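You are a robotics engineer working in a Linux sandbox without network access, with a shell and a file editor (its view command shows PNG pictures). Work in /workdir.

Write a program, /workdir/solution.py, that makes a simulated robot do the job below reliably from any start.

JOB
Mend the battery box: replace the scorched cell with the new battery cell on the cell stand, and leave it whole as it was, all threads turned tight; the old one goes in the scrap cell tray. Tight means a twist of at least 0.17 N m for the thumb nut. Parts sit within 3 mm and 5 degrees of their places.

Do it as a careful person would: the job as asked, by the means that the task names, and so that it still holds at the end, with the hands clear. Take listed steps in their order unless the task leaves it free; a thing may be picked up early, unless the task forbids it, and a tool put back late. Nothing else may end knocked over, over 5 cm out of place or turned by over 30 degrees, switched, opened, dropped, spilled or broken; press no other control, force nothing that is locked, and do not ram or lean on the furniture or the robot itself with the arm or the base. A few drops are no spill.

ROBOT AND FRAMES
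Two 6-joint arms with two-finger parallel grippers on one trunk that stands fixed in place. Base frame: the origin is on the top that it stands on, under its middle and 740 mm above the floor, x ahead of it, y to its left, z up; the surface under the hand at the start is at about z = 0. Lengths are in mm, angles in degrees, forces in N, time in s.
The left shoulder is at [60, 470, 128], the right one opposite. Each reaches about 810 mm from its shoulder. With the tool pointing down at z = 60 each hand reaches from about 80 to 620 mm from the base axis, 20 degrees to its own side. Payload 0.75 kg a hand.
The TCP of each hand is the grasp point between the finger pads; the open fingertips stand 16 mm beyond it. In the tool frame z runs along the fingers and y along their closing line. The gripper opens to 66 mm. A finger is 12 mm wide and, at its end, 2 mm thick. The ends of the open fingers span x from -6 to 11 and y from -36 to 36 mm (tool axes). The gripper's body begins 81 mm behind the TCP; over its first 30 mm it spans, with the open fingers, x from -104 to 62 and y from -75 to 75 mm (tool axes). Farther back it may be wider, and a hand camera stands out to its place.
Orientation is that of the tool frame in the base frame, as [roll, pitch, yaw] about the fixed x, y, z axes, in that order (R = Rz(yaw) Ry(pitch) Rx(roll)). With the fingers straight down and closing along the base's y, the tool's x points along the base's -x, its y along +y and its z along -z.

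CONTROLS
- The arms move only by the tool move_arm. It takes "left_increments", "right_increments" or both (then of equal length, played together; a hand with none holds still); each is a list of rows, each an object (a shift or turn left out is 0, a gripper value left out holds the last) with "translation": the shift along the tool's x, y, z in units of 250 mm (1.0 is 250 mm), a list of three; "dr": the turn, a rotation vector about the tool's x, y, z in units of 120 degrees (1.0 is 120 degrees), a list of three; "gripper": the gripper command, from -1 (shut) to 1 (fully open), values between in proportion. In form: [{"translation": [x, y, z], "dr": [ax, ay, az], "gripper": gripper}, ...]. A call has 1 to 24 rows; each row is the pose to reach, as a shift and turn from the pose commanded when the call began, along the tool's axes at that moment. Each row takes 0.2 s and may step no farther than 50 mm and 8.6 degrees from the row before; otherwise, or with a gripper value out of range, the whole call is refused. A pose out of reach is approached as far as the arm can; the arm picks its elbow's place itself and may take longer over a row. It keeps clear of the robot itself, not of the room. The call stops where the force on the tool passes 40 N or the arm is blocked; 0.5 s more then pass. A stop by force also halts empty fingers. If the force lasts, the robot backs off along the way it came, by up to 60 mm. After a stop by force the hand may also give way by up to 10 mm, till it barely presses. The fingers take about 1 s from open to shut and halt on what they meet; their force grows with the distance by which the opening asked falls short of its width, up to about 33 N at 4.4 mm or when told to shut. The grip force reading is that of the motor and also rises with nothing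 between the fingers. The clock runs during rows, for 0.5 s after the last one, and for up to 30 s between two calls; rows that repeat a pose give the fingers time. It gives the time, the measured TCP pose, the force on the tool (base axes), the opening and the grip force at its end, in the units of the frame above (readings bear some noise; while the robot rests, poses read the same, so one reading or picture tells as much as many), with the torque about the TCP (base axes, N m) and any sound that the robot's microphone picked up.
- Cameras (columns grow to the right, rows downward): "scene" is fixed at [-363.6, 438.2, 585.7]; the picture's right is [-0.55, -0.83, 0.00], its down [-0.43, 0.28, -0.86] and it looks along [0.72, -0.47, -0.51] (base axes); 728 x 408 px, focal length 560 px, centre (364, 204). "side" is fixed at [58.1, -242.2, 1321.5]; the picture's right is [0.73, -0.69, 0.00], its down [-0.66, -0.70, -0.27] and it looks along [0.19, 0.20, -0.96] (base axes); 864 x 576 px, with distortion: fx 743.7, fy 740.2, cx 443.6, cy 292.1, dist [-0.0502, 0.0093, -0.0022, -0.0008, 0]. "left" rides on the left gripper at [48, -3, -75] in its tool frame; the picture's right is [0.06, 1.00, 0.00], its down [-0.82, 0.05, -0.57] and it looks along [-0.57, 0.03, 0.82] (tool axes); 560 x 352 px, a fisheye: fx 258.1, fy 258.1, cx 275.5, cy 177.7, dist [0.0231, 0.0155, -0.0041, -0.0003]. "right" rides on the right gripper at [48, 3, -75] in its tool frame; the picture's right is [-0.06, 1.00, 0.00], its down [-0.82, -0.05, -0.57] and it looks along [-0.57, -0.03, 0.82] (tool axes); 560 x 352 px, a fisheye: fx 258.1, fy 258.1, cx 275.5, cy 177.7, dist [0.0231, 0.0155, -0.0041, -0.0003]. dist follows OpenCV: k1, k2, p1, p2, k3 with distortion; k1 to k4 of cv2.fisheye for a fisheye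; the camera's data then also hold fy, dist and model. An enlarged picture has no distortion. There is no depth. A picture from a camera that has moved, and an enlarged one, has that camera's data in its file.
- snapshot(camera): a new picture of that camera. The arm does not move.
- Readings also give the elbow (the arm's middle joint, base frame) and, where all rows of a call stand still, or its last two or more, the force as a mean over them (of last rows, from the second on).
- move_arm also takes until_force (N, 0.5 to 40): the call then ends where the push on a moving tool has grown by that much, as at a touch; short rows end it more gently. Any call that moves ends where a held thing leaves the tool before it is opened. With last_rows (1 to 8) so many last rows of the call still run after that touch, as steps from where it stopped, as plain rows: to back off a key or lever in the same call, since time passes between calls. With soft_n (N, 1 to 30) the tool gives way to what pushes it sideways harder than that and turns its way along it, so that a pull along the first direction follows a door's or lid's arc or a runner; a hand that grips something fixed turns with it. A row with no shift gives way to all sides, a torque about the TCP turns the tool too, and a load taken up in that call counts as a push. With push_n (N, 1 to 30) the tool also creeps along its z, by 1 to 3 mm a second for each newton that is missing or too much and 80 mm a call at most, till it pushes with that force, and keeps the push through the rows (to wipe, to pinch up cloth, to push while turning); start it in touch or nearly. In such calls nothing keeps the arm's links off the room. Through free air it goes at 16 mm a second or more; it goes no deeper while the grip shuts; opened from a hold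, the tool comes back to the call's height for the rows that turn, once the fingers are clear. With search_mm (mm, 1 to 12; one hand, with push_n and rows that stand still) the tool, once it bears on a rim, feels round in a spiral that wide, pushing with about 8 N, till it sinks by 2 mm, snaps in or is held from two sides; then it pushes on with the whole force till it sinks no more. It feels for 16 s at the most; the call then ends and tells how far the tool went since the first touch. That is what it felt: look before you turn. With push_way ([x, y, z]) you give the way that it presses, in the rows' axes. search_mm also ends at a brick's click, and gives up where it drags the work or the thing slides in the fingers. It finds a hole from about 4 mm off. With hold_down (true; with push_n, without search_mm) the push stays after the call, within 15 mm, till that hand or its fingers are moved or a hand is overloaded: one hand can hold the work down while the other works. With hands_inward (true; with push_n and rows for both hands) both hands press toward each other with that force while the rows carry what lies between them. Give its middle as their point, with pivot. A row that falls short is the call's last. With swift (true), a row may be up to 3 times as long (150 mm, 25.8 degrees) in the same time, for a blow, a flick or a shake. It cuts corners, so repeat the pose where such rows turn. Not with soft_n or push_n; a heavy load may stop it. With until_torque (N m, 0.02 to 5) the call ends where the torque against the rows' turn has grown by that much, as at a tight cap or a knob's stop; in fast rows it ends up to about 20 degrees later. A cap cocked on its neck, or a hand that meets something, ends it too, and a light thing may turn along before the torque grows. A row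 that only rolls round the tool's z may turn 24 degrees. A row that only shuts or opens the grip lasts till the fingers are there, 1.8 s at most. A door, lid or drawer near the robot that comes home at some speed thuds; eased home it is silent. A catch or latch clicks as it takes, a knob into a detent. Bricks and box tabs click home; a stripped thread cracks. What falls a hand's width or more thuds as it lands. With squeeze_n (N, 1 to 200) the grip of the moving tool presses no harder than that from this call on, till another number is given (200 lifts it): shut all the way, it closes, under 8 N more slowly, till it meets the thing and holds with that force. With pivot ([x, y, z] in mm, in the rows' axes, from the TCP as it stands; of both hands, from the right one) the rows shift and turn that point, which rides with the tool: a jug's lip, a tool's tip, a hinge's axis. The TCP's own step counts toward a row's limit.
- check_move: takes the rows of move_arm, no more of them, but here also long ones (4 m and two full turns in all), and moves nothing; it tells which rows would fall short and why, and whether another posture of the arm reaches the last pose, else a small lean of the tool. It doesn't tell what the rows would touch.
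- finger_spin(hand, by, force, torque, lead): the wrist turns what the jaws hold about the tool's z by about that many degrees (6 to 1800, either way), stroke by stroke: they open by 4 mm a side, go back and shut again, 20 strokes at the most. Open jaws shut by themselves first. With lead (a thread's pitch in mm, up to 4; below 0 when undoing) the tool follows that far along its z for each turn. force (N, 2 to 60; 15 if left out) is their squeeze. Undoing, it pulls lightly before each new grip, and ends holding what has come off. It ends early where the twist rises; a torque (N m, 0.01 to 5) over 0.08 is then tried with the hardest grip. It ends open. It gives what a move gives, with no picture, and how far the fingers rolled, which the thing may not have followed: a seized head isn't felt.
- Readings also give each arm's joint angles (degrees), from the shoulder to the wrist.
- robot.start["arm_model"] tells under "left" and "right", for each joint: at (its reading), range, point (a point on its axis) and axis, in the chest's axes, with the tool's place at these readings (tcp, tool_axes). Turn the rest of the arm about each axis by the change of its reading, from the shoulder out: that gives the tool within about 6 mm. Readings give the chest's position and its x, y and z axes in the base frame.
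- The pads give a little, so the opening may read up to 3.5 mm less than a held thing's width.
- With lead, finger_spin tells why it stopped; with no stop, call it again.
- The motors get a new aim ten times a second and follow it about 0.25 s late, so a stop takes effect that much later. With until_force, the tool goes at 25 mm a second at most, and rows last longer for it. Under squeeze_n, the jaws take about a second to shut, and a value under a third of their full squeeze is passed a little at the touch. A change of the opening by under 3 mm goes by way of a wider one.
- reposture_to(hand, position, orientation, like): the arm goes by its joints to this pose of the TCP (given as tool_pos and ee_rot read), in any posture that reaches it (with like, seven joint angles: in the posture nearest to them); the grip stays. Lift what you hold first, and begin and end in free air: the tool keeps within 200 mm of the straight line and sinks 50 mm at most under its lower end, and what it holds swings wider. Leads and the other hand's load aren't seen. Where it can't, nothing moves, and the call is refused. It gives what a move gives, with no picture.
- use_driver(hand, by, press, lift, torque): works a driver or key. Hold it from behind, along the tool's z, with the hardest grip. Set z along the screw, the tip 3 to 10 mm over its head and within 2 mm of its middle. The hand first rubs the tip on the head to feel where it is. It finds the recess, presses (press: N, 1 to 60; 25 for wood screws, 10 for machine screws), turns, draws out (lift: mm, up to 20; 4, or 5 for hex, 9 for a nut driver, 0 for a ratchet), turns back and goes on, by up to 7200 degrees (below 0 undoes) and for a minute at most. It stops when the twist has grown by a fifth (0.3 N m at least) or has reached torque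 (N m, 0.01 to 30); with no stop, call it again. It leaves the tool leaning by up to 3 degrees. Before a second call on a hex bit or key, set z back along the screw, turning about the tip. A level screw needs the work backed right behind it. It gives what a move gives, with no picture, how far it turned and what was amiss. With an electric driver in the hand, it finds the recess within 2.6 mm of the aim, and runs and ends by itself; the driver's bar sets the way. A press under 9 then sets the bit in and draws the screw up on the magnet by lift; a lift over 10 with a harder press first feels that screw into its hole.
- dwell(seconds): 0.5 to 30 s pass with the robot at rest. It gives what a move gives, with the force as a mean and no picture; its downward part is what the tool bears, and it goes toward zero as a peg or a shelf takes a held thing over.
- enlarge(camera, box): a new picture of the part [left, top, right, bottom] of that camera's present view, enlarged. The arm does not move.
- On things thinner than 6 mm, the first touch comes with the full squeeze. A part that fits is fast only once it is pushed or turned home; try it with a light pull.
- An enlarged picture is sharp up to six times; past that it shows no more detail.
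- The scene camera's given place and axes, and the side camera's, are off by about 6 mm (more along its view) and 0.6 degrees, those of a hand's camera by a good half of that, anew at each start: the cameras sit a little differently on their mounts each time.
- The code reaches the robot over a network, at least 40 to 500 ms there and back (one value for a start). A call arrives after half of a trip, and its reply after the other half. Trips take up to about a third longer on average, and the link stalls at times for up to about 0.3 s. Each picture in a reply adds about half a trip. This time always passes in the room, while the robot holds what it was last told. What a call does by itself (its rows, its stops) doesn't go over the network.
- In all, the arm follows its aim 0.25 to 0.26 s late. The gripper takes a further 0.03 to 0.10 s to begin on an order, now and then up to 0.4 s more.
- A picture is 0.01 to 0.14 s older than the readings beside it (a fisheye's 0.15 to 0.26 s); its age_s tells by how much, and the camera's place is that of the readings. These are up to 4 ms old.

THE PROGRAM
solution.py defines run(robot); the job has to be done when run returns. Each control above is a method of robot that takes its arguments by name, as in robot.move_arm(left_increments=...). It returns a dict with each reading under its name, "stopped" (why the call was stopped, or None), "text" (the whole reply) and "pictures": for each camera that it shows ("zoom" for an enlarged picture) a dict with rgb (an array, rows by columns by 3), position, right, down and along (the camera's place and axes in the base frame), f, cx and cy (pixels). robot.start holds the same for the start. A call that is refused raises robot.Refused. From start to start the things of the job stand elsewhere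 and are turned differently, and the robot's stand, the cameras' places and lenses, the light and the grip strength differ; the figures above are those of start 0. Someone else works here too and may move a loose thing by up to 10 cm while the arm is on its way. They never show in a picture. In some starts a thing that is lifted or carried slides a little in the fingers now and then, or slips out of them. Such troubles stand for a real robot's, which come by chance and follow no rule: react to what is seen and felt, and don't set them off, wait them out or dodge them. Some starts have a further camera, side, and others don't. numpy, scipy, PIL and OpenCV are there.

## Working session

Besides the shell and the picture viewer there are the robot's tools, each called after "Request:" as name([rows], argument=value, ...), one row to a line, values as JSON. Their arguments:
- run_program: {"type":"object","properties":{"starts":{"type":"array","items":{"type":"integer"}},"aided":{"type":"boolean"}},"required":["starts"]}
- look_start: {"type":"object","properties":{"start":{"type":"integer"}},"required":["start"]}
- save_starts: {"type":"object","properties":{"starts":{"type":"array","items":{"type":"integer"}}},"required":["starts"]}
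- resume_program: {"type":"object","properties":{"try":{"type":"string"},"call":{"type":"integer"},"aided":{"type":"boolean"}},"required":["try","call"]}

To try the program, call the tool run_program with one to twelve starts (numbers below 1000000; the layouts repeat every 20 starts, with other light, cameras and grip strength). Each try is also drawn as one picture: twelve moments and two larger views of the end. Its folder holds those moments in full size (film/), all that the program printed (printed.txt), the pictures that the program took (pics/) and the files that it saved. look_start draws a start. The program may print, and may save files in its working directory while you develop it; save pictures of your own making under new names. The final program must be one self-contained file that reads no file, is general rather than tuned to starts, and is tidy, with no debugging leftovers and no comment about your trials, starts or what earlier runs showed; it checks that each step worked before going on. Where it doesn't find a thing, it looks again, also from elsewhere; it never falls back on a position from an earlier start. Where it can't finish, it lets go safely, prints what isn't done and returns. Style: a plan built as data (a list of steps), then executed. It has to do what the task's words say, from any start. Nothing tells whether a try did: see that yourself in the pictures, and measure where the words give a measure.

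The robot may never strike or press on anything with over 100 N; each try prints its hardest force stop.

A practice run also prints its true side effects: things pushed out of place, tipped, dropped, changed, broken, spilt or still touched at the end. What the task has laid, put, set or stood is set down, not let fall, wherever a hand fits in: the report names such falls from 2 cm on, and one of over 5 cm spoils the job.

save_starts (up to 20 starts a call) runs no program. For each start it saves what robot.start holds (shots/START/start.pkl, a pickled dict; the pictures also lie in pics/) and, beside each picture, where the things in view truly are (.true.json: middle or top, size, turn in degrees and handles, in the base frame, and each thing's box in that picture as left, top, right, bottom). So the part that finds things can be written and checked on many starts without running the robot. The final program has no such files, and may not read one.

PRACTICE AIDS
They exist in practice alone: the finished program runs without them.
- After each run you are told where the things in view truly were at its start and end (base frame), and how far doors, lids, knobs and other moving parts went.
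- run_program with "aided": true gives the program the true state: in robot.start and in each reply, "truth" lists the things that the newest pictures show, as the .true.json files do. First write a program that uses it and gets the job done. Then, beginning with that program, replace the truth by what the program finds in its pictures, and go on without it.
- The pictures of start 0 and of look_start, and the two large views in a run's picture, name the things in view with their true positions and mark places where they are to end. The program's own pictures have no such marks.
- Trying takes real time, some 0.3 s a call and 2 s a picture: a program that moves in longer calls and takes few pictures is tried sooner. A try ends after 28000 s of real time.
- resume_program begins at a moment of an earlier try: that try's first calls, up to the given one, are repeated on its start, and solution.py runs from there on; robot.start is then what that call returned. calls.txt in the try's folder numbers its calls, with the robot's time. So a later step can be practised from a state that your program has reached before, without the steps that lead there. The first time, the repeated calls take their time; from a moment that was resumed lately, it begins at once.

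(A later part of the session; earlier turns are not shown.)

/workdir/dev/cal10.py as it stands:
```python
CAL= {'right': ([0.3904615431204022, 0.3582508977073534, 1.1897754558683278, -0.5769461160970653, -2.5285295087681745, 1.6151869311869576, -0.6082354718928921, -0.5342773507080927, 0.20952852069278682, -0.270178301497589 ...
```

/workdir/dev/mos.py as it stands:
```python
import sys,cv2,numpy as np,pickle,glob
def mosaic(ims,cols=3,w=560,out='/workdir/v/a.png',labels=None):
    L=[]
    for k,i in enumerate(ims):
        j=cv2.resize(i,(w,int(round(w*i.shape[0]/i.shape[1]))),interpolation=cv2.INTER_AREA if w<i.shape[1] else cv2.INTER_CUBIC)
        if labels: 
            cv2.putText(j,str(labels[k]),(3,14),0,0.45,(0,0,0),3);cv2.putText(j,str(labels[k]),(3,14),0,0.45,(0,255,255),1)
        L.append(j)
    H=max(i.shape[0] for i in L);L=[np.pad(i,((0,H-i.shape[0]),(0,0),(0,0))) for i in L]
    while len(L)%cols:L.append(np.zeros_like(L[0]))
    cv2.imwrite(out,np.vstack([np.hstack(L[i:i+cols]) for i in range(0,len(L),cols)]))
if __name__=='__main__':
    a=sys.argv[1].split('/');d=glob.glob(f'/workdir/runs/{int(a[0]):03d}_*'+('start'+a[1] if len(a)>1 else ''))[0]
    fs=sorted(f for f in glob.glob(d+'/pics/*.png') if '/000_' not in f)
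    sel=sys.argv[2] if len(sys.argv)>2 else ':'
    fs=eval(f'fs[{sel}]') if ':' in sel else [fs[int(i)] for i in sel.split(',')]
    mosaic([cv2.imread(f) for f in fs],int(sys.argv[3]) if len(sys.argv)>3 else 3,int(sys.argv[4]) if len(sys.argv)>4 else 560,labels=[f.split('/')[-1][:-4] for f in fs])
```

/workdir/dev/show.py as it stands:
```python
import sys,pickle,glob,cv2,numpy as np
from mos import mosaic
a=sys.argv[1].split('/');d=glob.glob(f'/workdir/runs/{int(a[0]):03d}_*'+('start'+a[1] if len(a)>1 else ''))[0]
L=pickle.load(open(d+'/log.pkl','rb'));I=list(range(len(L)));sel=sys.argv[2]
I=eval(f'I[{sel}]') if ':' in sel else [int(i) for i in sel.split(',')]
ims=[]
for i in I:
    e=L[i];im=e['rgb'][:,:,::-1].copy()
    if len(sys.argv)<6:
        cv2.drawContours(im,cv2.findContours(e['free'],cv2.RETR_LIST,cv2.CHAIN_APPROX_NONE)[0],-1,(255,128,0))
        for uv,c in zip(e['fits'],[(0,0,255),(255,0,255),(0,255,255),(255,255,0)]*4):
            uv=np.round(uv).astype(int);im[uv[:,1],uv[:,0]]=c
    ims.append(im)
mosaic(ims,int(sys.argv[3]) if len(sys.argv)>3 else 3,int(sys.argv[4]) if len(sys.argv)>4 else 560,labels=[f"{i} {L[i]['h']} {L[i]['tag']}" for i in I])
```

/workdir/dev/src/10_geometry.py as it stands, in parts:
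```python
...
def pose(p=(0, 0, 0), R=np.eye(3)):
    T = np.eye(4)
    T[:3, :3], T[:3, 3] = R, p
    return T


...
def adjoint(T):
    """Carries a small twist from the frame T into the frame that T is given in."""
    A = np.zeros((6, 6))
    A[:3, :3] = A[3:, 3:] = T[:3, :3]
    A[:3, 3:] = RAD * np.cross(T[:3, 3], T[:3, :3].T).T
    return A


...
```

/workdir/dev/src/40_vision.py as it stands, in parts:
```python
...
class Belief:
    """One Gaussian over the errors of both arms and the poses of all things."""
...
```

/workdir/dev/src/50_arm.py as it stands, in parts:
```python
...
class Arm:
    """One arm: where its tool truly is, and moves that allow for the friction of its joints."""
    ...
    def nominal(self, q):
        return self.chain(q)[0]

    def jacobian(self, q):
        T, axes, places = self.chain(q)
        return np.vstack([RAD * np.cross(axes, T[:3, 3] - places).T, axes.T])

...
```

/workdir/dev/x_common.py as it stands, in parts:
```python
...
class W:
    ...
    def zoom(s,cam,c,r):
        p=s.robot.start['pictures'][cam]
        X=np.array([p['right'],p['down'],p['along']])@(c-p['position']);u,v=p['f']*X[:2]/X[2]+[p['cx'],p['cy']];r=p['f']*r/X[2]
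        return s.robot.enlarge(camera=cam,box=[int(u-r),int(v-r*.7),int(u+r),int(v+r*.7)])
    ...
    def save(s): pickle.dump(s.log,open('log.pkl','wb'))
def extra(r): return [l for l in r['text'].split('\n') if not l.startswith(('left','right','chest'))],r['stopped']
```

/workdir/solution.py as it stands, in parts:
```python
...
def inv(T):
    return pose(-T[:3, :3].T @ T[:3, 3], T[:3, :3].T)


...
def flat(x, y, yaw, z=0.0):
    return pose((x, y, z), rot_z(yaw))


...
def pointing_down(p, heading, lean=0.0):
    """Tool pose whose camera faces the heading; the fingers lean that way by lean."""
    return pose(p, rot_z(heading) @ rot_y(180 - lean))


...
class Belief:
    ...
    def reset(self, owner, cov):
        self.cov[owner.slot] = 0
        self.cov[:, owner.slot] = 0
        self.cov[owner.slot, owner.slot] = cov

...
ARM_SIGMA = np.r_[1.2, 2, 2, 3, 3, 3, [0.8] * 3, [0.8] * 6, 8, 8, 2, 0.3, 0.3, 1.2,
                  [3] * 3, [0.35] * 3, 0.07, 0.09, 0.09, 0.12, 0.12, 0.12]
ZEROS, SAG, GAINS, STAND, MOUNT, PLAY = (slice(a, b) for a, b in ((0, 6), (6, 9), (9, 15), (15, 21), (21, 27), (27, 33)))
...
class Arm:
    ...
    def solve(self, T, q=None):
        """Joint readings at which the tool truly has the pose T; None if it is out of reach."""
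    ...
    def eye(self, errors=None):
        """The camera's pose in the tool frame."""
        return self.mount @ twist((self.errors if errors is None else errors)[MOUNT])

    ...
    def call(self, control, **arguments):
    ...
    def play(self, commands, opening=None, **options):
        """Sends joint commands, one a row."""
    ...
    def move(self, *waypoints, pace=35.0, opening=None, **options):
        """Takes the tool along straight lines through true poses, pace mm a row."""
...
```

```bash
cd /workdir && cut -c1-260 runs/009_start10/printed.txt | head -70; ls runs/009_start10 runs/009_start10/film; tail -40 runs/009_start10/calls.txt | cut -c1-200; python3 dev/show.py 9 : 4 400 raw
```

```text
err [ 2.04  0.81  2.59  0.09 -0.02  0.11]
err [-0.75 -0.12  0.12  0.12 -0.1  -0.1 ]
board 20.9
err [-0.87 -0.83  1.5  -0.06 -0.11 -0.09]
err [ 1.24 -0.13  3.21 -0.21  0.32 -0.09]
err [ 1.06 -0.43  1.85 -0.13  0.37 -0.13]
err [-0.29 -0.94  0.47  0.1   0.08 -0.21]
err [ 0.14  0.72  1.76  0.04  0.18 -0.17]
bar 23.0
err [-0.61  0.01 -0.31  0.   -0.25  0.22]
spacer 0.0
    {'name': 'battery cell', 'centre': [342.0, -40.0, 37.0], 'size': [18.0, 18.0, 65.0], 'yaw': -91.0, 'tilt': 0, 'foot_top_z': [4.0, 69.0]}
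    {'name': 'battery cell', 'centre': [342.0, -63.0, 37.0], 'size': [18.0, 18.0, 65.0], 'yaw': -91.0, 'tilt': 0, 'foot_top_z': [4.0, 69.0]}
    {'name': 'battery cell', 'centre': [342.0, -86.0, 37.0], 'size': [18.0, 18.0, 65.0], 'yaw': -91.0, 'tilt': 0, 'foot_top_z': [4.0, 69.0]}
    {'name': 'battery cell', 'centre': [155.0, -224.0, 33.0], 'size': [18.0, 18.0, 65.0], 'yaw': 30.0, 'tilt': 0, 'foot_top_z': [0.0, 65.0]}
    {'name': 'battery cell', 'centre': [341.0, -132.0, 37.0], 'size': [18.0, 18.0, 65.0], 'yaw': -91.0, 'tilt': 0, 'foot_top_z': [4.0, 69.0]}
    {'name': 'cell spacer', 'centre': [341.0, -86.0, 66.0], 'size': [146.0, 28.0, 12.0], 'yaw': -91.0, 'tilt': 0, 'foot_top_z': [60.0, 72.0]}
    {'name': 'contact bar', 'centre': [342.0, -85.0, 76.0], 'size': [146.0, 24.0, 8.0], 'yaw': -91.0, 'tilt': 0, 'foot_top_z': [72.0, 80.0]}
    {'name': 'protection board', 'centre': [290.0, -96.0, 5.0], 'size': [146.0, 24.0, 10.0], 'yaw': -90.0, 'tilt': 0, 'foot_top_z': [0.0, 10.0]}
    {'name': 'battery hood', 'centre': [344.0, -332.0, 39.0], 'size': [156.0, 40.0, 77.0], 'yaw': -90.0, 'tilt': 0, 'foot_top_z': [0.0, 77.0]}
    {'name': 'thumb nut', 'centre': [297.0, 186.0, 8.0], 'size': [24.0, 24.0, 15.0], 'yaw': -98.0, 'tilt': 0, 'foot_top_z': [0.0, 15.0]}
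    {'name': 'thumb nut', 'centre': [300.0, -269.0, 8.0], 'size': [24.0, 24.0, 15.0], 'yaw': -94.0, 'tilt': 0, 'foot_top_z': [0.0, 15.0]}
    {'name': 'scorched cell', 'centre': [341.0, -109.0, 37.0], 'size': [18.0, 18.0, 65.0], 'yaw': -91.0, 'tilt': 0, 'foot_top_z': [4.0, 69.0]}
    {'name': 'cell carrier', 'centre': [342.0, -86.0, 52.0], 'size': [156.0, 40.0, 103.0], 'yaw': -91.0, 'tilt': 0, 'foot_top_z': [0.0, 103.0]}
err [-1.95 -1.06 -0.2   0.02 -0.25  0.05]
err [ 1.55 -0.43  2.98 -0.03  0.4  -0.03]
err [ 0.86  0.11  1.15 -0.29  0.34  0.1 ]
err [0.44 0.15 1.04 0.1  0.36 0.06]
err [-0.8   1.14  1.82 -0.13 -0.09  0.2 ]
0.0
Traceback (most recent call last):
  File "solution.py", line 599, in run
    try: go(w,robot)
         ~~^^^^^^^^^
  File "solution.py", line 625, in go
    P=pointing_down([290,60,67],90);a.move(at_height(P,189),raised(P,15));a.move(P,pace=5);a.grip(44);a.move(raised(P,40));w.pic(a,[[35,30,30],[-30,-30,30]],'down');a.move(at_height(P,145))
                                    ~~~~~~^^^^^^^^^^^^^^^^^^^^^^^^^^^^^^^
  File "solution.py", line 508, in move
    raise Trouble(f"the {self.name} hand does not reach {np.round(goal[:3, 3])}")
<run_path>.Trouble: the right hand does not reach [290.  60. 189.]
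runs/009_start10:
calls.txt
film
film.png
log.pkl
pics
printed.txt
solution.py

runs/009_start10/film:
00_0s.png
01_27s.png
02_50s.png
03_75s.png
04_100s.png
05_125s.png
06_150s.png
07_194s.png
08_245s.png
09_305s.png
10_360s.png
11_436s.png
220 376.5 s move_arm
221 378.4 s move_arm
222 378.6 s enlarge
223 382.0 s move_arm
224 382.3 s enlarge
225 385.7 s move_arm
226 388.4 s move_arm
227 388.6 s enlarge
228 390.5 s move_arm
229 393.6 s move_arm
230 393.8 s enlarge
231 396.4 s move_arm
232 398.4 s move_arm
233 400.1 s move_arm
234 401.6 s move_arm
235 401.8 s enlarge
236 403.6 s move_arm
237 405.3 s move_arm
238 405.5 s enlarge
239 408.9 s move_arm
240 409.1 s enlarge
241 411.2 s move_arm
242 411.4 s enlarge
243 414.0 s move_arm
244 414.2 s enlarge
245 418.2 s move_arm
246 418.4 s enlarge
247 418.8 s snapshot
248 421.4 s move_arm
249 424.2 s move_arm
250 425.5 s move_arm
251 426.8 s move_arm
252 428.1 s move_arm
253 429.4 s move_arm
254 429.6 s enlarge
255 431.4 s move_arm
256 433.4 s move_arm
257 433.6 s enlarge
258 435.4 s move_arm
259 435.6 s enlarge
```

View /workdir/v/a.png

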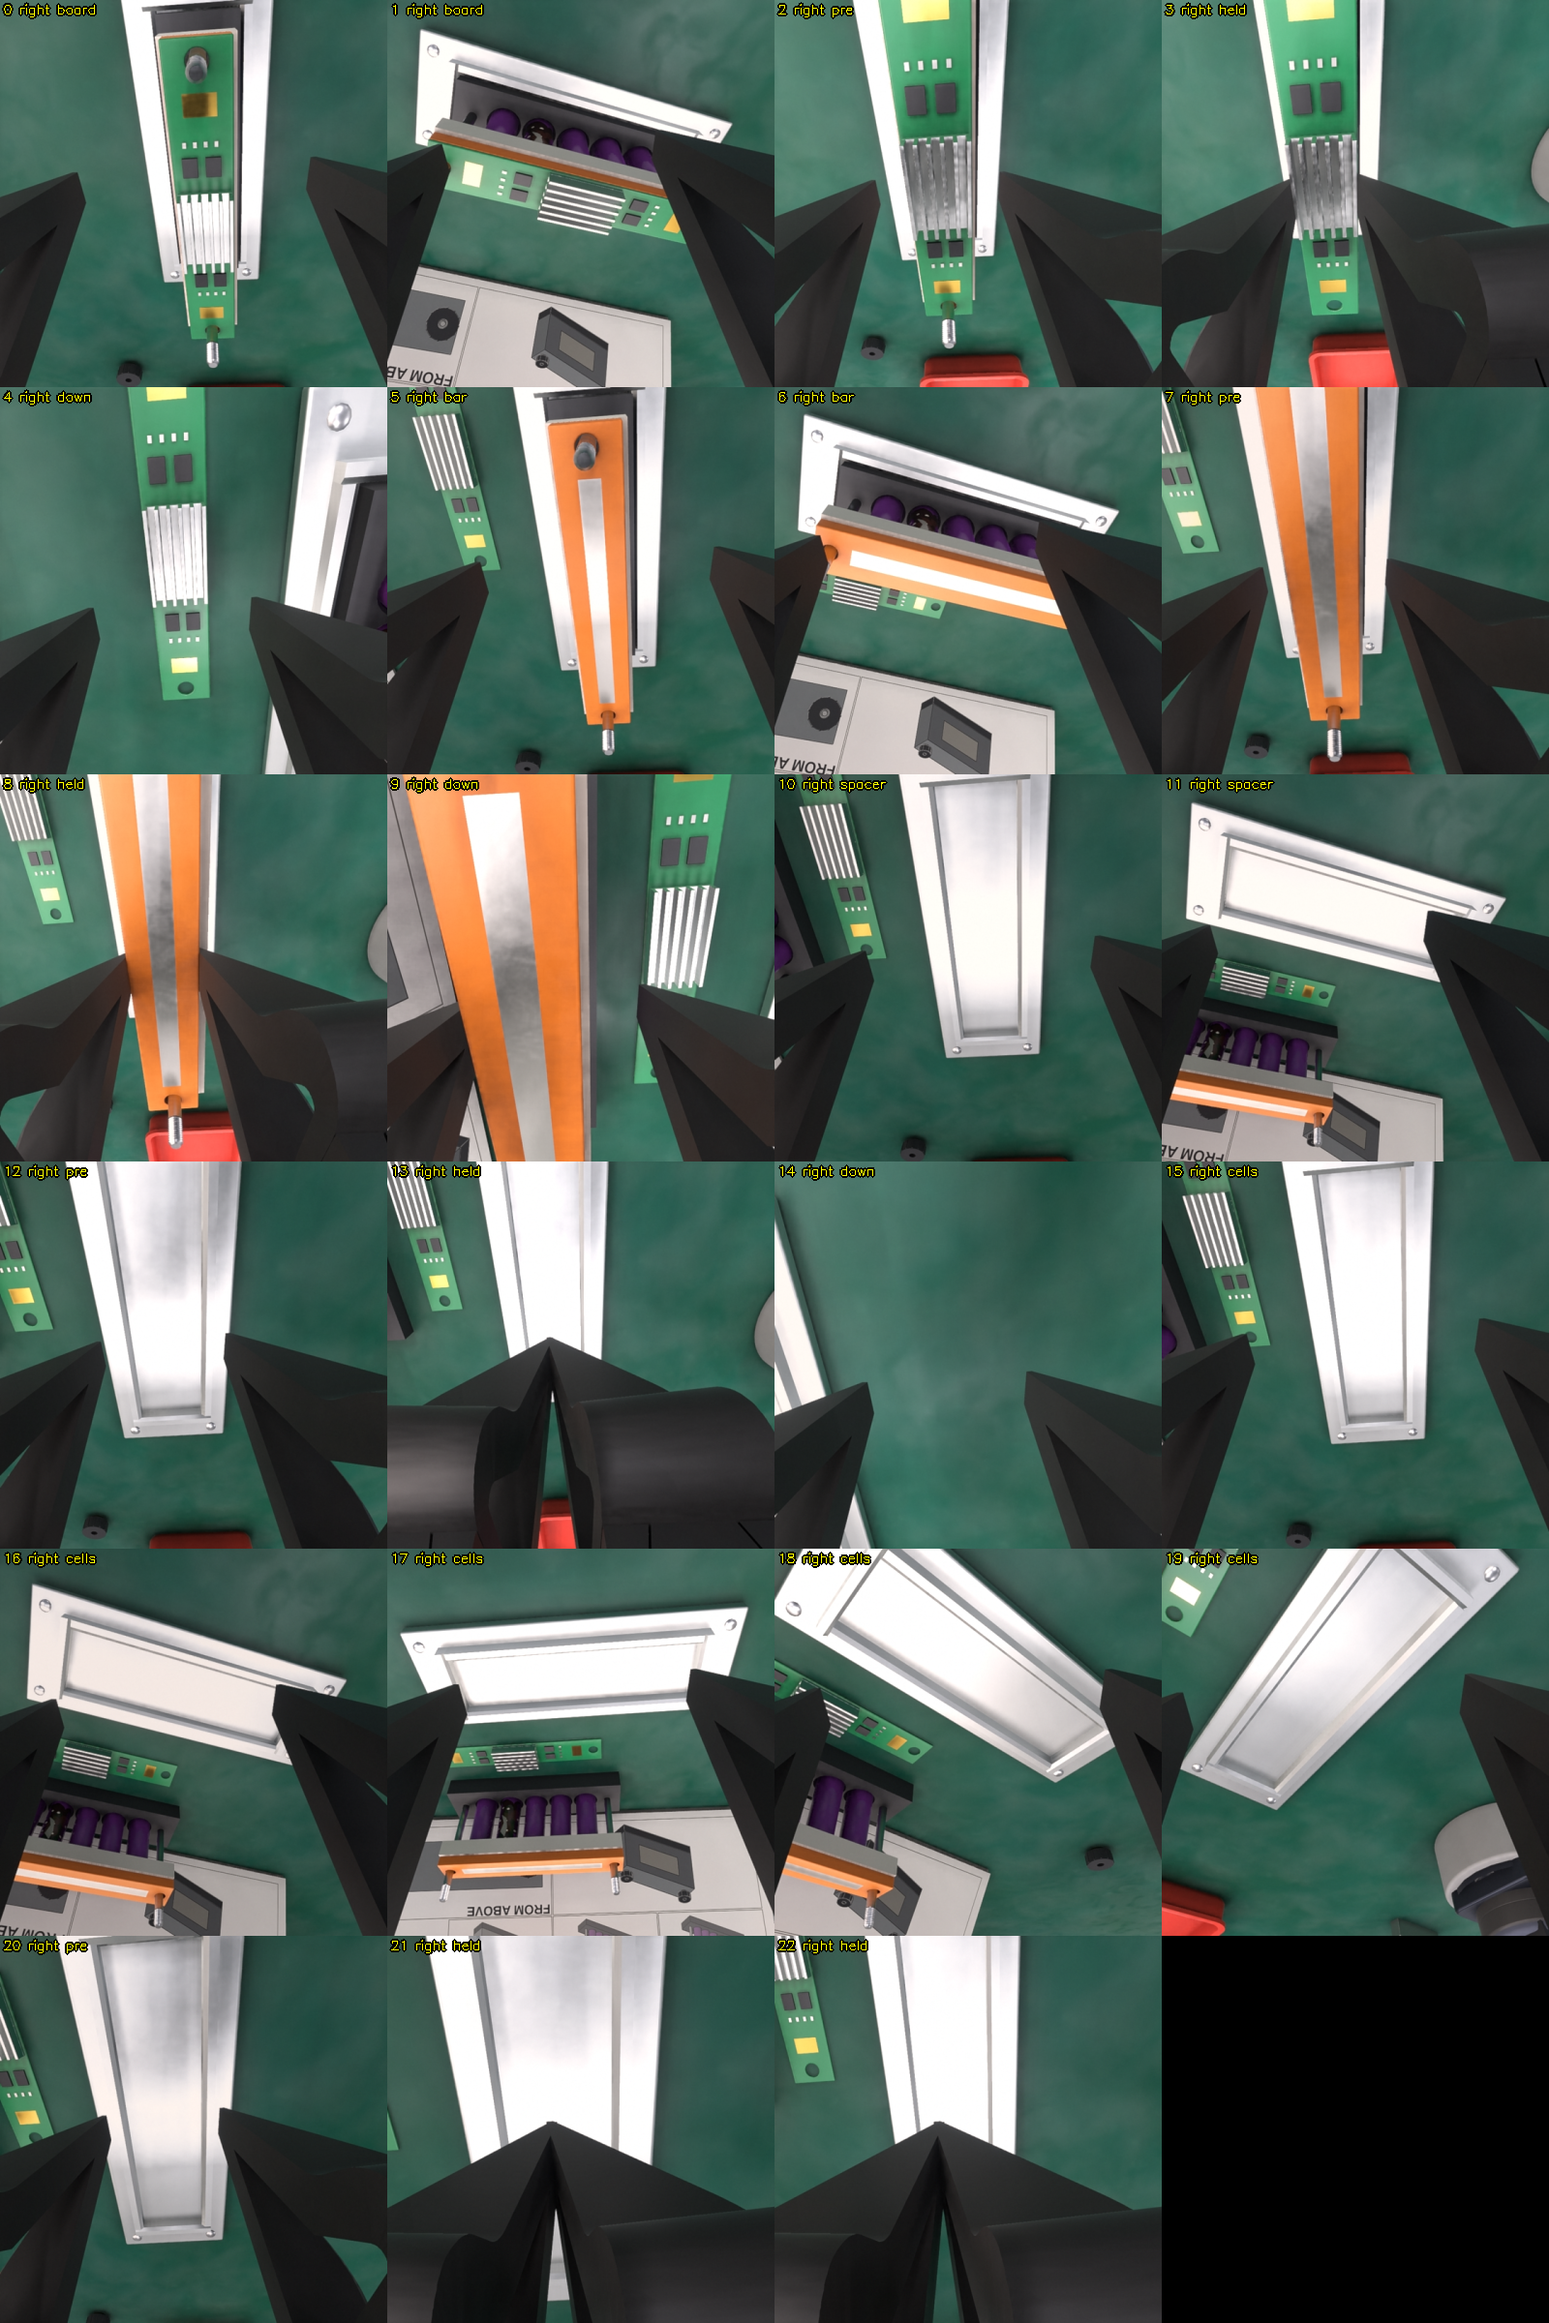

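```bash
cd /workdir && sed -n 172,222p runs/009_start10/calls.txt | tr '\n' ';'; cat dev/cal10.py | cut -c1-300; tail -45 solution.py | head -12; diff <(cat dev/src/*.py dev/x_common.py dev/cal10.py dev/x2.py) solution.py
```

```text
172 302.4 s move_arm;173 302.6 s enlarge;174 302.9 s snapshot;175 304.2 s dwell;176 304.4 s snapshot;177 304.7 s snapshot;178 305.0 s snapshot;179 308.9 s move_arm;180 311.8 s move_arm;181 313.7 s move_arm;182 315.2 s move_arm;183 316.9 s move_arm;184 319.9 s move_arm;185 320.1 s enlarge;186 323.5 s move_arm;187 323.7 s enlarge;188 327.2 s move_arm;189 329.3 s move_arm;190 330.6 s move_arm;191 330.8 s enlarge;192 332.4 s move_arm;193 334.9 s move_arm;194 335.1 s enlarge;195 337.7 s move_arm;196 339.6 s move_arm;197 341.2 s move_arm;198 342.7 s move_arm;199 342.9 s enlarge;200 344.7 s move_arm;201 346.4 s move_arm;202 346.6 s enlarge;203 350.0 s move_arm;204 350.2 s enlarge;205 353.7 s move_arm;206 356.0 s move_arm;207 357.3 s move_arm;208 358.7 s move_arm;209 360.0 s move_arm;210 361.3 s move_arm;211 361.5 s enlarge;212 363.4 s move_arm;213 366.1 s move_arm;214 366.3 s enlarge;215 368.9 s move_arm;216 371.4 s move_arm;217 373.2 s move_arm;218 374.5 s move_arm;219 374.7 s enlarge;220 376.5 s move_arm;221 378.4 s move_arm;222 378.6 s enlarge;CAL= {'right': ([0.3904615431204022, 0.3582508977073534, 1.1897754558683278, -0.5769461160970653, -2.5285295087681745, 1.6151869311869576, -0.6082354718928921, -0.5342773507080927, 0.20952852069278682, -0.2701783014975899, 0.21204340165951752, -0.6843638920472381, -0.1167036521686598, -0.45096428621
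            arm.grip(g);F.shapes=finger_edges(arm.opening);s.look(arm,F,cover=False,margin=1.4)
        for d,hd in(([0,-130,230],90),([-15,-60,190],30),([10,-80,180],120),([0,-70,165],90)):
            arm.move(box.T@pointing_down(np.array(d)*[1,sd,1],sd*hd));s.look(arm,box,margin=1.5)
    def zoom(s,cam,c,r):
        p=s.robot.start['pictures'][cam]
        X=np.array([p['right'],p['down'],p['along']])@(c-p['position']);u,v=p['f']*X[:2]/X[2]+[p['cx'],p['cy']];r=p['f']*r/X[2]
        return s.robot.enlarge(camera=cam,box=[int(u-r),int(v-r*.7),int(u+r),int(v+r*.7)])
    def truth(s,cam='scene',skip=('leaflet','tray','stand','weight','yoke')):
        for t in s.robot.snapshot(camera=cam)['truth']:
            if not any(k in t['name'] for k in skip): print('   ',{k:v for k,v in t.items() if k!='box'})
    def save(s): pickle.dump(s.log,open('log.pkl','wb'))
def extra(r): return [l for l in r['text'].split('\n') if not l.startswith(('left','right','chest'))],r['stopped']
596a597
>     robot.start.update(robot.dwell(seconds=.5));robot.start['pictures']={c:robot.snapshot(camera=c)['pictures'][c] for c in('left','right','scene')}
```

```bash
cd /workdir && cat > dev/x_resume.py <<'EOF'
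def run(robot):
    robot.start.update(robot.dwell(seconds=.5));robot.start['pictures']={c:robot.snapshot(camera=c)['pictures'][c] for c in('left','right','scene')}
    w=W(robot)
    for h,a in w.A.items():
        a.errors[:]=CAL[h][0];a.mount=np.array(CAL[h][1]);s=ARM_SIGMA*.02;s[PLAY]=ARM_SIGMA[PLAY];w.b.reset(a,np.diag(s**2))
    try: go(w,robot)
    finally: w.save()
home=lambda a:pointing_down([280,-380*a.side,280],50*a.side)
def tr(robot,names,cam='scene'):
    return {t['name'].split()[-1]:(t['centre'],t['yaw'],t['tilt']) for t in robot.snapshot(camera=cam)['truth'] if any(n in t['name'] for n in names)}
EOF
cat > dev/x3.py <<'EOF'
def go(w,robot):
    c=np.array([210,-40,0.]);B=flat(c[0],c[1],0);a=w.A['right']
    mv=lambda rows,**kw:a.call('move_arm',right_increments=rows,**kw)
    up=lambda d:mv([{'translation':[0,0,-d/250]}]*3)
    st=lambda r,s='':print(s,extra(r),(inv(B)@a.tool)[:3,3],a.opening,w.rd['right_finger_force'],w.rd['right_wrist_force'],tr(robot,('bar','spacer','carrier'),'right'))
    for k in range(3):
        st(mv([{'gripper':-1}]*2),'grip');w.zoom('scene',c+[0,0,82],30)
        for i in range(3): st(up(2.5),'up')
        w.zoom('scene',c+[0,0,55],90)
        t=tr(robot,('bar','spacer','carrier'))
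        if t['spacer'][0][2]<75: break
        st(up(-7.5),'down');st(mv([{'gripper':.2}]*2),'open');st(up(2),'raise')
EOF
cat dev/src/*.py dev/x_common.py dev/cal10.py dev/x_resume.py dev/x3.py > solution.py
```

```text
(no output)
```

Request:
resume_program(try="009_start10", call=211, aided=true)

```text
start 10: the program ran to its end; ended at 385 s after 32 calls; force stops 0; side effects: bb bar is still touched; picture: runs/010_start10/film.png
truly, at the start (base frame, mm): battery cell middle [155.0, -224.0, 33.0], turned 30.0 degrees; battery hood middle [210.0, -40.0, 63.0], turned -90.0 degrees; thumb nut middle [210.0, 26.0, 109.0], turned -90.0 degrees; thumb nut middle [210.0, -106.0, 109.0], turned -90.0 degrees; scrap cell tray top [190.0, 290.0, 3.0], turned -90.0 degrees; battery box leaflet middle [477.0, -81.0, 133.0], turned -92.0 degrees; cell carrier middle [210.0, -40.0, 60.0], turned -90.0 degrees; cell stand middle [150.0, -280.0, 9.0], turned -90.0 degrees; scrap cell tray middle [190.0, 290.0, 15.0], turned -90.0 degrees
truly, at the end (base frame, mm): battery cell middle [209.0, 7.0, 45.0], turned -90.0 degrees; battery cell middle [209.0, -16.0, 45.0], turned -90.0 degrees; battery cell middle [209.0, -40.0, 45.0], turned -90.0 degrees; battery cell middle [155.0, -224.0, 33.0], turned 30.0 degrees; battery cell middle [209.0, -86.0, 45.0], turned -90.0 degrees; cell spacer middle [209.0, -40.0, 74.0], turned -90.0 degrees; contact bar middle [209.0, -40.0, 90.0], turned -90.0 degrees; protection board middle [290.0, -96.0, 5.0], turned -90.0 degrees; battery hood middle [344.0, -332.0, 39.0], turned -90.0 degrees; thumb nut middle [297.0, 186.0, 8.0], turned -98.0 degrees; thumb nut middle [300.0, -269.0, 8.0], turned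 -94.0 degrees; scorched cell middle [209.0, -63.0, 45.0], turned -90.0 degrees; scrap cell tray top [190.0, 290.0, 3.0], turned -90.0 degrees; cell carrier middle [209.0, -40.0, 60.0], turned -90.0 degrees; battery box leaflet middle [477.0, -81.0, 133.0], turned -92.0 degrees; cell stand middle [150.0, -280.0, 9.0], turned -90.0 degrees
grip (['t: 365.4'], None) [ 0.44  2.34 96.39] 23.0 32.8 [3.8, 8.3, 0.4] {'spacer': ([209.0, -40.0, 74.0], -90.0, 1), 'bar': ([210.0, -40.0, 84.0], -90.0, 1), 'carrier': ([209.0, -39.0, 60.0], -90.0, 0)}
up (['t: 367.4'], None) [ 0.34  2.05 96.55] 23.0 32.6 [0.4, -0.6, -4.8] {'spacer': ([208.0, -40.0, 74.0], -90.0, 2), 'bar': ([210.0, -40.0, 85.0], -90.0, 1), 'carrier': ([209.0, -40.0, 60.0], -90.0, 0)}
up (['t: 369.0'], None) [ 0.11  1.18 97.08] 23.0 33.0 [1.0, 0.3, -6.8] {'spacer': ([208.0, -41.0, 74.0], -90.0, 2), 'bar': ([210.0, -41.0, 85.0], -90.0, 1), 'carrier': ([209.0, -41.0, 60.0], -90.0, 0)}
up (['t: 370.6'], None) [-0.34  1.   98.02] 23.0 32.9 [0.0, -0.7, -8.1] {'spacer': ([208.0, -41.0, 75.0], -90.0, 4), 'bar': ([210.0, -41.0, 86.0], -90.0, 1), 'carrier': ([209.0, -41.0, 60.0], -90.0, 1)}
down (['t: 372.8'], None) [ 0.51  1.8  97.92] 23.0 33.4 [3.5, 6.9, -0.2] {'spacer': ([209.0, -40.0, 75.0], -90.0, 5), 'bar': ([210.0, -40.0, 86.0], -90.0, 1), 'carrier': ([209.0, -39.0, 60.0], -90.0, 0)}
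open (['t: 375.2'], None) [ 0.45  2.63 97.87] 40.0 0.0 [0.8, 2.8, 0.8] {'spacer': ([209.0, -40.0, 74.0], -90.0, 0), 'bar': ([210.0, -40.0, 84.0], -90.0, 0), 'carrier': ([209.0, -39.0, 60.0], -90.0, 0)}
raise (['t: 376.8'], None) [-0.98  1.93 98.28] 40.0 0.0 [1.3, 3.5, -0.7] {'spacer': ([209.0, -40.0, 74.0], -90.0, 0), 'bar': ([210.0, -40.0, 84.0], -90.0, 0), 'carrier': ([209.0, -39.0, 60.0], -90.0, 0)}
grip (['t: 378.4'], None) [-0.82  2.33 98.53] 22.9 33.1 [1.4, 2.4, -0.2] {'spacer': ([209.0, -40.0, 74.0], -90.0, 0), 'bar': ([209.0, -40.0, 84.0], -90.0, 0), 'carrier': ([209.0, -39.0, 60.0], -90.0, 0)}
up (['t: 380.3'], None) [-1.08  1.63 99.06] 22.9 32.8 [0.0, -1.2, -3.6] {'spacer': ([209.0, -40.0, 74.0], -90.0, 0), 'bar': ([209.0, -40.0, 85.0], -90.0, 0), 'carrier': ([209.0, -39.0, 60.0], -90.0, 0)}
up (['t: 381.9'], None) [ -1.07   1.81 101.8 ] 22.9 33.4 [-1.9, -1.4, -3.3] {'spacer': ([209.0, -40.0, 74.0], -90.0, 0), 'bar': ([209.0, -40.0, 87.0], -90.0, 0), 'carrier': ([209.0, -40.0, 60.0], -90.0, 0)}
up (['t: 383.5'], None) [ -0.98   1.66 104.11] 22.9 33.1 [-0.2, -0.7, -3.9] {'spacer': ([209.0, -40.0, 74.0], -90.0, 0), 'bar': ([209.0, -40.0, 90.0], -90.0, 0), 'carrier': ([209.0, -40.0, 60.0], -90.0, 0)}
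```

```bash
cd /workdir
cat > dev/x4.py <<'EOF'
def run(robot):
    w=W(robot);a=w.A['right'];rng=np.random.default_rng(1);D=[]
    l=w.A['left'];l.move(pointing_down([280,380,280],-50))
    def go(tag,cs):
        r=a.play(cs);D.append((tag,np.array(cs),a.q.copy(),np.array(w.rd['right_tool_pos']),np.array(w.rd['right_ee_rot']),np.array(w.rd['right_wrist_force']),np.array(w.rd['right_moment']),r['t'],r['stopped']))
    def line(q,n=None,hold=1):
        c=a.command.copy();n=n or int(max(abs(q-c).max()/3,1))+1
        return [c+(q-c)*i/n for i in range(1,n+1)]+[q]*hold
    go('start',[a.command]*2)
    for i in range(36):
        q=None
        while q is None:q=a.solve(pointing_down([rng.uniform(150,300),rng.uniform(-350,-20),rng.uniform(150,230)],rng.uniform(40,110)))
        go('big',line(q,hold=i%3))
        if i%3==0:go('hold',[a.command]*2)
    q=a.solve(pointing_down([220,-60,170],90));go('big',line(q))
    for j in range(6):
        for s in [1,-1,1,-1]:
            go(f'rev{j}',line(a.command+np.eye(6)[j]*s*1.5,2))
            for k in range(4): go(f'step{j}',line(a.command+np.eye(6)[j]*s*.25,1))
    for k in range(12): go('tiny',line(a.command+np.eye(6)[4]*.02,1))
    pickle.dump(D,open('d.pkl','wb'))
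EOF
cat dev/src/*.py dev/x_common.py dev/x4.py > solution.py
```

```text
(no output)
```

Request:
run_program(starts=[10,6,3], aided=true)

```text
start 10: the program ran to its end; ended at 306 s after 186 calls; force stops 0; side effects: none; picture: runs/011_start10/film.png
truly, at the start (base frame, mm): battery cell middle [155.0, -224.0, 33.0], turned 30.0 degrees; battery hood middle [210.0, -40.0, 63.0], turned -90.0 degrees; thumb nut middle [210.0, 26.0, 109.0], turned -90.0 degrees; thumb nut middle [210.0, -106.0, 109.0], turned -90.0 degrees; scrap cell tray top [190.0, 290.0, 3.0], turned -90.0 degrees; battery box leaflet middle [477.0, -81.0, 133.0], turned -92.0 degrees; cell carrier middle [210.0, -40.0, 60.0], turned -90.0 degrees; cell stand middle [150.0, -280.0, 9.0], turned -90.0 degrees; scrap cell tray middle [190.0, 290.0, 15.0], turned -90.0 degrees
truly, at the end (base frame, mm): battery cell middle [155.0, -224.0, 33.0], turned 30.0 degrees; battery hood middle [210.0, -40.0, 63.0], turned -90.0 degrees; thumb nut middle [210.0, 26.0, 109.0], turned -90.0 degrees; thumb nut middle [210.0, -106.0, 109.0], turned -90.0 degrees; scrap cell tray top [190.0, 290.0, 3.0], turned -90.0 degrees; cell carrier middle [210.0, -40.0, 60.0], turned -90.0 degrees; battery box leaflet middle [477.0, -81.0, 133.0], turned -92.0 degrees; cell stand middle [150.0, -280.0, 9.0], turned -90.0 degrees; scrap cell tray middle [190.0, 290.0, 15.0], turned -90.0 degrees; steel weight middle [-65.0, 160.0, 10.0], turned -92.0 degrees

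start 6: the program ran to its end; ended at 335 s after 186 calls; force stops 0; side effects: none; picture: runs/011_start6/film.png
truly, at the start (base frame, mm): battery cell middle [219.0, -232.0, 33.0], turned 147.0 degrees; battery hood middle [210.0, -90.0, 63.0], turned -90.0 degrees; thumb nut middle [210.0, -24.0, 109.0], turned -90.0 degrees; thumb nut middle [210.0, -156.0, 109.0], turned -90.0 degrees; scrap cell tray top [190.0, 240.0, 3.0], turned -90.0 degrees; cell carrier middle [210.0, -90.0, 60.0], turned -90.0 degrees; battery box leaflet middle [502.0, 18.0, 133.0], turned -96.0 degrees; scrap cell tray middle [190.0, 240.0, 15.0], turned -90.0 degrees; cell stand middle [150.0, -330.0, 9.0], turned -90.0 degrees; steel weight middle [-65.0, 110.0, 10.0], turned -92.0 degrees
truly, at the end (base frame, mm): battery cell middle [219.0, -232.0, 33.0], turned 147.0 degrees; battery hood middle [210.0, -90.0, 63.0], turned -90.0 degrees; thumb nut middle [210.0, -24.0, 109.0], turned -90.0 degrees; thumb nut middle [210.0, -156.0, 109.0], turned -90.0 degrees; scrap cell tray top [190.0, 240.0, 3.0], turned -90.0 degrees; cell carrier middle [210.0, -90.0, 60.0], turned -90.0 degrees; battery box leaflet middle [502.0, 18.0, 133.0], turned -96.0 degrees; scrap cell tray middle [190.0, 240.0, 15.0], turned -90.0 degrees; cell stand middle [150.0, -330.0, 9.0], turned -90.0 degrees; steel weight middle [-65.0, 110.0, 10.0], turned -92.0 degrees

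start 3: the program ran to its end; ended at 293 s after 186 calls; force stops 0; side effects: none; picture: runs/011_start3/film.png
truly, at the start (base frame, mm): battery cell middle [268.0, -173.0, 33.0], turned 84.0 degrees; battery hood middle [210.0, -40.0, 63.0], turned -90.0 degrees; thumb nut middle [210.0, 26.0, 109.0], turned -90.0 degrees; thumb nut middle [210.0, -106.0, 109.0], turned -90.0 degrees; scrap cell tray top [190.0, 290.0, 3.0], turned -90.0 degrees; battery box leaflet middle [447.0, 42.0, 133.0], turned -73.0 degrees; cell carrier middle [210.0, -40.0, 60.0], turned -90.0 degrees; scrap cell tray middle [190.0, 290.0, 15.0], turned -90.0 degrees; cell stand middle [150.0, -280.0, 9.0], turned -90.0 degrees; steel weight middle [-65.0, 160.0, 10.0], turned -92.0 degrees
truly, at the end (base frame, mm): battery cell middle [268.0, -173.0, 33.0], turned 84.0 degrees; battery hood middle [210.0, -40.0, 63.0], turned -90.0 degrees; thumb nut middle [210.0, 26.0, 109.0], turned -90.0 degrees; thumb nut middle [210.0, -106.0, 109.0], turned -90.0 degrees; scrap cell tray top [190.0, 290.0, 3.0], turned -90.0 degrees; cell carrier middle [210.0, -40.0, 60.0], turned -90.0 degrees; battery box leaflet middle [447.0, 42.0, 133.0], turned -73.0 degrees; cell stand middle [150.0, -280.0, 9.0], turned -90.0 degrees; scrap cell tray middle [190.0, 290.0, 15.0], turned -90.0 degrees; steel weight middle [-65.0, 160.0, 10.0], turned -92.0 degrees
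```

```bash
cd /workdir && cat > dev/load.py <<'EOF'
import glob,pickle,numpy as np
np.set_printoptions(precision=2,suppress=True,linewidth=190)
for _f in sorted(glob.glob('/workdir/dev/src/*.py')): exec(compile(open(_f).read(),_f,'exec'))
class FakeRobot:
    def __init__(s,n): s.start=pickle.load(open(f'/workdir/shots/{n}/start.pkl','rb'))
def fake_arm(n=10,h='right'):
    r=FakeRobot(n);return Arm(r,h,Belief(),dict(r.start))
EOF
cat > dev/t13.py <<'EOF'
from load import *
for st in (10,6,3):
    a=fake_arm(st);D=pickle.load(open(f'/workdir/runs/011_start{st}/d.pkl','rb'))
    A=[];Y=[];M=[];Hh=[]
    for p,d in zip(D,D[1:]):
        if d[0]!='big':continue
        c=d[1][-1];mv=c-p[1][-1];T=a.nominal(c);J=a.jacobian(c)
        E=np.linalg.solve(J,adjoint(pose(-T[:3,3])))
        A.append(np.c_[E,-np.diag(np.sign(mv)),np.eye(6)]);Y.append(d[2]-c);M.append(abs(mv)>1.5)
    A=np.array(A);Y=np.array(Y);M=np.array(M);M[:,3]=True
    for n in (12,18):
        x=np.linalg.lstsq(np.vstack([A[M][:,:n],np.eye(n)*.03]),np.r_[Y[M],np.zeros(n)],rcond=None)[0];R=Y-A[:,:,:n]@x
        print(st,x,np.array([R[M[:,j],j].std() for j in range(6)]))
    if st==10:
        print(np.corrcoef(R[M.all(1)].T))
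    print('hold',np.array([d[3]-p[3] for p,d in zip(D,D[1:]) if d[0]=='hold']).T)
    for j in range(6):
        print(j,np.array([d[2][j]-d[1][-1][j] for d in D if d[0] in(f'rev{j}',f'step{j}')]))
    print(np.array([d[2]-d[1][-1] for d in D if d[0]=='tiny']).T)
EOF
cd dev && python3 t13.py
```

```text
10 [ 1.55  0.51 -0.22  0.2  -0.33 -0.02  0.22  0.37  0.31 -0.05  0.03  0.35] [0.22 0.33 0.35 0.2  0.27 0.29]
10 [-0.38  4.1   7.43  1.03 -1.    0.51  0.25  0.42  0.45  0.03  0.1   0.39 -0.69  0.66  0.95  0.11 -0.3  -0.2 ] [0.21 0.3  0.31 0.13 0.23 0.27]
[[ 1.    0.46 -0.29 -0.27  0.19  0.85]
 [ 0.46  1.   -0.74 -0.18  0.51  0.32]
 [-0.29 -0.74  1.    0.2  -0.71 -0.17]
 [-0.27 -0.18  0.2   1.   -0.   -0.37]
 [ 0.19  0.51 -0.71 -0.    1.    0.1 ]
 [ 0.85  0.32 -0.17 -0.37  0.1   1.  ]]
hold [[-0.1  0.   0.1 -0.4  0.  -0.3 -0.1 -0.2  0.2  0.   0.1  0.9]
 [ 0.   0.7  0.2  0.   0.2 -0.3 -0.5 -0.2  0.7  0.   0.5  0.5]
 [-0.3  0.1  0.1 -0.2  0.  -0.5 -0.4 -0.2  0.2 -0.4  0.1  0.2]]
0 [-0.2  -0.26 -0.38  0.01 -0.26  0.24  0.34  0.6   0.48  0.41 -0.12 -0.27 -0.1  -0.16 -0.16  0.33  0.29  0.49  0.48  0.55]
1 [-0.68 -0.53 -0.61 -0.53 -0.71  0.81  1.03  1.22  1.07  0.91 -0.62 -0.85 -0.49 -0.6  -0.6   0.82  0.9   0.83  0.85  0.94]
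2 [-0.15  0.03  0.06 -0.18 -0.02  0.55  0.33  0.38  0.42  0.47  0.06 -0.14 -0.35 -0.45 -0.22 -0.    0.1   0.35  0.31  0.16]
3 [-0.61 -0.36 -0.61 -0.86 -0.6  -0.42 -0.26 -0.32 -0.24 -0.39 -0.59 -0.84 -0.49 -0.75 -0.5  -0.5  -0.25 -0.4  -0.35 -0.1 ]
4 [ 0.17 -0.13  0.45  0.09 -0.16  0.42  0.22  0.47  0.21  0.48 -0.25 -0.28  0.14 -0.12 -0.38  0.16  0.08  0.32  0.26 -0.06]
5 [-0.28 -0.53 -0.18 -0.43 -0.58  0.72  0.47  0.72  0.97  0.52 -0.18 -0.43 -0.18 -0.43 -0.68  0.92  0.57  0.82  0.57  0.82]
[[ 0.11  0.12  0.12  0.13  0.13  0.14  0.13  0.13  0.13  0.13  0.13  0.13]
 [-0.01 -0.   -0.01 -0.02 -0.02 -0.02  0.   -0.01  0.   -0.01 -0.01 -0.01]
 [ 0.23  0.23  0.24  0.28  0.26  0.25  0.19  0.18  0.17  0.17  0.17  0.17]
 [-0.5  -0.5  -0.5  -0.3  -0.29 -0.29 -0.29 -0.29 -0.3  -0.3  -0.3  -0.3 ]
 [-0.19 -0.21 -0.22  0.09  0.16  0.13  0.13  0.11  0.08  0.06  0.04  0.02]
 [ 0.72  0.72  0.72  0.52  0.42  0.42  0.32  0.32  0.32  0.32  0.32  0.32]]
6 [ 1.69 -0.09 -1.62 -0.09 -0.26 -0.02  0.23  0.39  0.45 -0.03  0.06  0.35] [0.14 0.24 0.24 0.17 0.24 0.16]
6 [-0.14  2.46  0.51  0.57 -1.01  0.67  0.26  0.4   0.55  0.04  0.13  0.38 -0.76  0.44  0.27  0.28  0.47 -0.09] [0.14 0.24 0.21 0.08 0.19 0.13]
hold [[ 0.1  0.3  0.1 -0.8  0.   0.2 -0.5 -0.1  0.5  0.   0.2  0.3]
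 [ 0.5  0.8  0.4  0.   0.3 -0.7 -0.8 -0.4  0.6  0.   0.5  0.3]
 [ 0.   0.1  0.3 -0.3  0.2 -0.8 -0.4 -0.3  0.  -0.4  0.2  0.1]]
0 [-0.09 -0.32 -0.38 -0.43 -0.31  0.21  0.27  0.33  0.43  0.29 -0.31 -0.15 -0.28 -0.3  -0.29  0.2   0.2   0.25  0.26  0.22]
1 [-0.08 -0.32 -0.28 -0.14 -0.22  1.13  1.35  1.2   1.34  1.23 -0.28 -0.48 -0.15 -0.25 -0.19  1.23  1.16  1.29  1.19  1.15]
2 [-0.37 -0.38 -0.12 -0.3  -0.17  0.15  0.28  0.22  0.4   0.33 -0.24 -0.47 -0.28 -0.43 -0.27  0.16  0.4   0.32  0.14  0.27]
3 [-0.49 -0.73 -0.68 -0.93 -0.69 -0.39 -0.14 -0.29 -0.04 -0.29 -0.61 -0.85 -0.4  -0.65 -0.7  -0.41 -0.25 -0.4  -0.15 -0.29]
4 [ 0.15  0.28  0.04  0.26  0.01  0.54  0.27  0.52  0.39  0.63 -0.28 -0.19 -0.29 -0.01 -0.25  0.14  0.51  0.26  0.72  0.26]
5 [-0.08 -0.33 -0.48  0.07 -0.18  0.42  0.67  0.32  0.47  0.72 -0.18 -0.23 -0.28 -0.33 -0.28  0.42  0.47  0.42  0.47  0.72]
[[ 0.01  0.01  0.01  0.    0.    0.01  0.01  0.01  0.01  0.01 -0.   -0.  ]
 [ 0.3   0.29  0.29  0.32  0.29  0.28  0.28  0.27  0.29  0.3   0.28  0.28]
 [ 0.04  0.04  0.02 -0.03 -0.01 -0.06 -0.07 -0.08 -0.15 -0.17 -0.14 -0.14]
 [-0.4  -0.4  -0.4  -0.41 -0.41 -0.4  -0.4  -0.4  -0.4  -0.41 -0.41 -0.41]
 [ 0.02 -0.    0.07  0.07 -0.02  0.43  0.4   0.37  0.37  0.33  0.24  0.22]
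 [ 0.72  0.72  0.62  0.62  0.62  0.32  0.32  0.32  0.32  0.32  0.32  0.32]]
3 [ 0.52  0.13 -0.99  0.03 -0.29 -0.03  0.29  0.35  0.4  -0.02  0.06  0.31] [0.22 0.23 0.2  0.22 0.19 0.25]
3 [-0.27  3.    5.06  0.82 -1.1   0.26  0.33  0.4   0.48  0.06  0.09  0.36 -0.65  0.94  0.42  0.26 -0.06 -0.41] [0.18 0.21 0.17 0.11 0.19 0.21]
hold [[ 0.   0.3  0.  -1.2  0.4 -0.2 -0.6 -0.3  0.1  0.1  0.4  0.3]
 [ 0.5  0.5  0.2  0.   0.2 -0.3 -1.1 -1.1  0.6 -0.5  0.5  0.3]
 [-1.2  0.   0.1 -0.4  0.1 -0.3 -0.4  0.3 -0.1 -0.5  0.1  0.2]]
0 [-0.08 -0.16 -0.18 -0.3  -0.07  0.39  0.6   0.54  0.56  0.36 -0.16 -0.2  -0.1  -0.16 -0.36  0.59  0.54  0.69  0.58  0.44]
1 [-0.38 -0.46 -0.41 -0.23 -0.42  1.06  1.25  1.11  0.96  0.99 -0.46 -0.52 -0.42 -0.39 -0.37  1.12  0.79  1.02  1.12  1.23]
2 [-0.44 -0.12 -0.17  0.   -0.07  0.66  0.22  0.39  0.64  0.45 -0.13 -0.09 -0.34  0.01 -0.17  0.27  0.49  0.66  0.5   0.57]
3 [-0.81 -0.87 -0.41 -0.67 -0.72 -0.53 -0.46 -0.29 -0.04 -0.38 -0.49 -0.64 -0.69 -0.94 -0.49 -0.5  -0.25 -0.58 -0.43 -0.19]
4 [ 0.13 -0.12  0.11 -0.12  0.13  0.16 -0.02  0.13 -0.11  0.3   0.01 -0.23 -0.05 -0.3  -0.15  0.15  0.42  0.25 -0.01  0.24]
5 [-0.08 -0.03 -0.28  0.07 -0.18  0.72  0.97  0.52  0.77  0.82  0.12 -0.03 -0.08 -0.33  0.12  0.72  0.97  0.22  0.47  0.42]
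[[ 0.2   0.2   0.19  0.2   0.2   0.2   0.19  0.19  0.19  0.19  0.18  0.15]
 [ 0.13  0.14  0.11  0.11  0.13  0.13  0.12  0.12  0.11  0.11  0.11  0.1 ]
 [-0.01 -0.    0.06  0.08  0.05  0.05  0.05  0.05  0.05  0.05  0.05  0.06]
 [-0.41 -0.41 -0.41 -0.41 -0.41 -0.41 -0.41 -0.41 -0.41 -0.41 -0.42 -0.39]
 [-0.27 -0.28 -0.32 -0.32  0.13  0.11  0.1   0.08  0.05  0.03  0.02  0.01]
 [ 0.42  0.42  0.42  0.42  0.42  0.42  0.42  0.42  0.42  0.42  0.42  0.42]]
```

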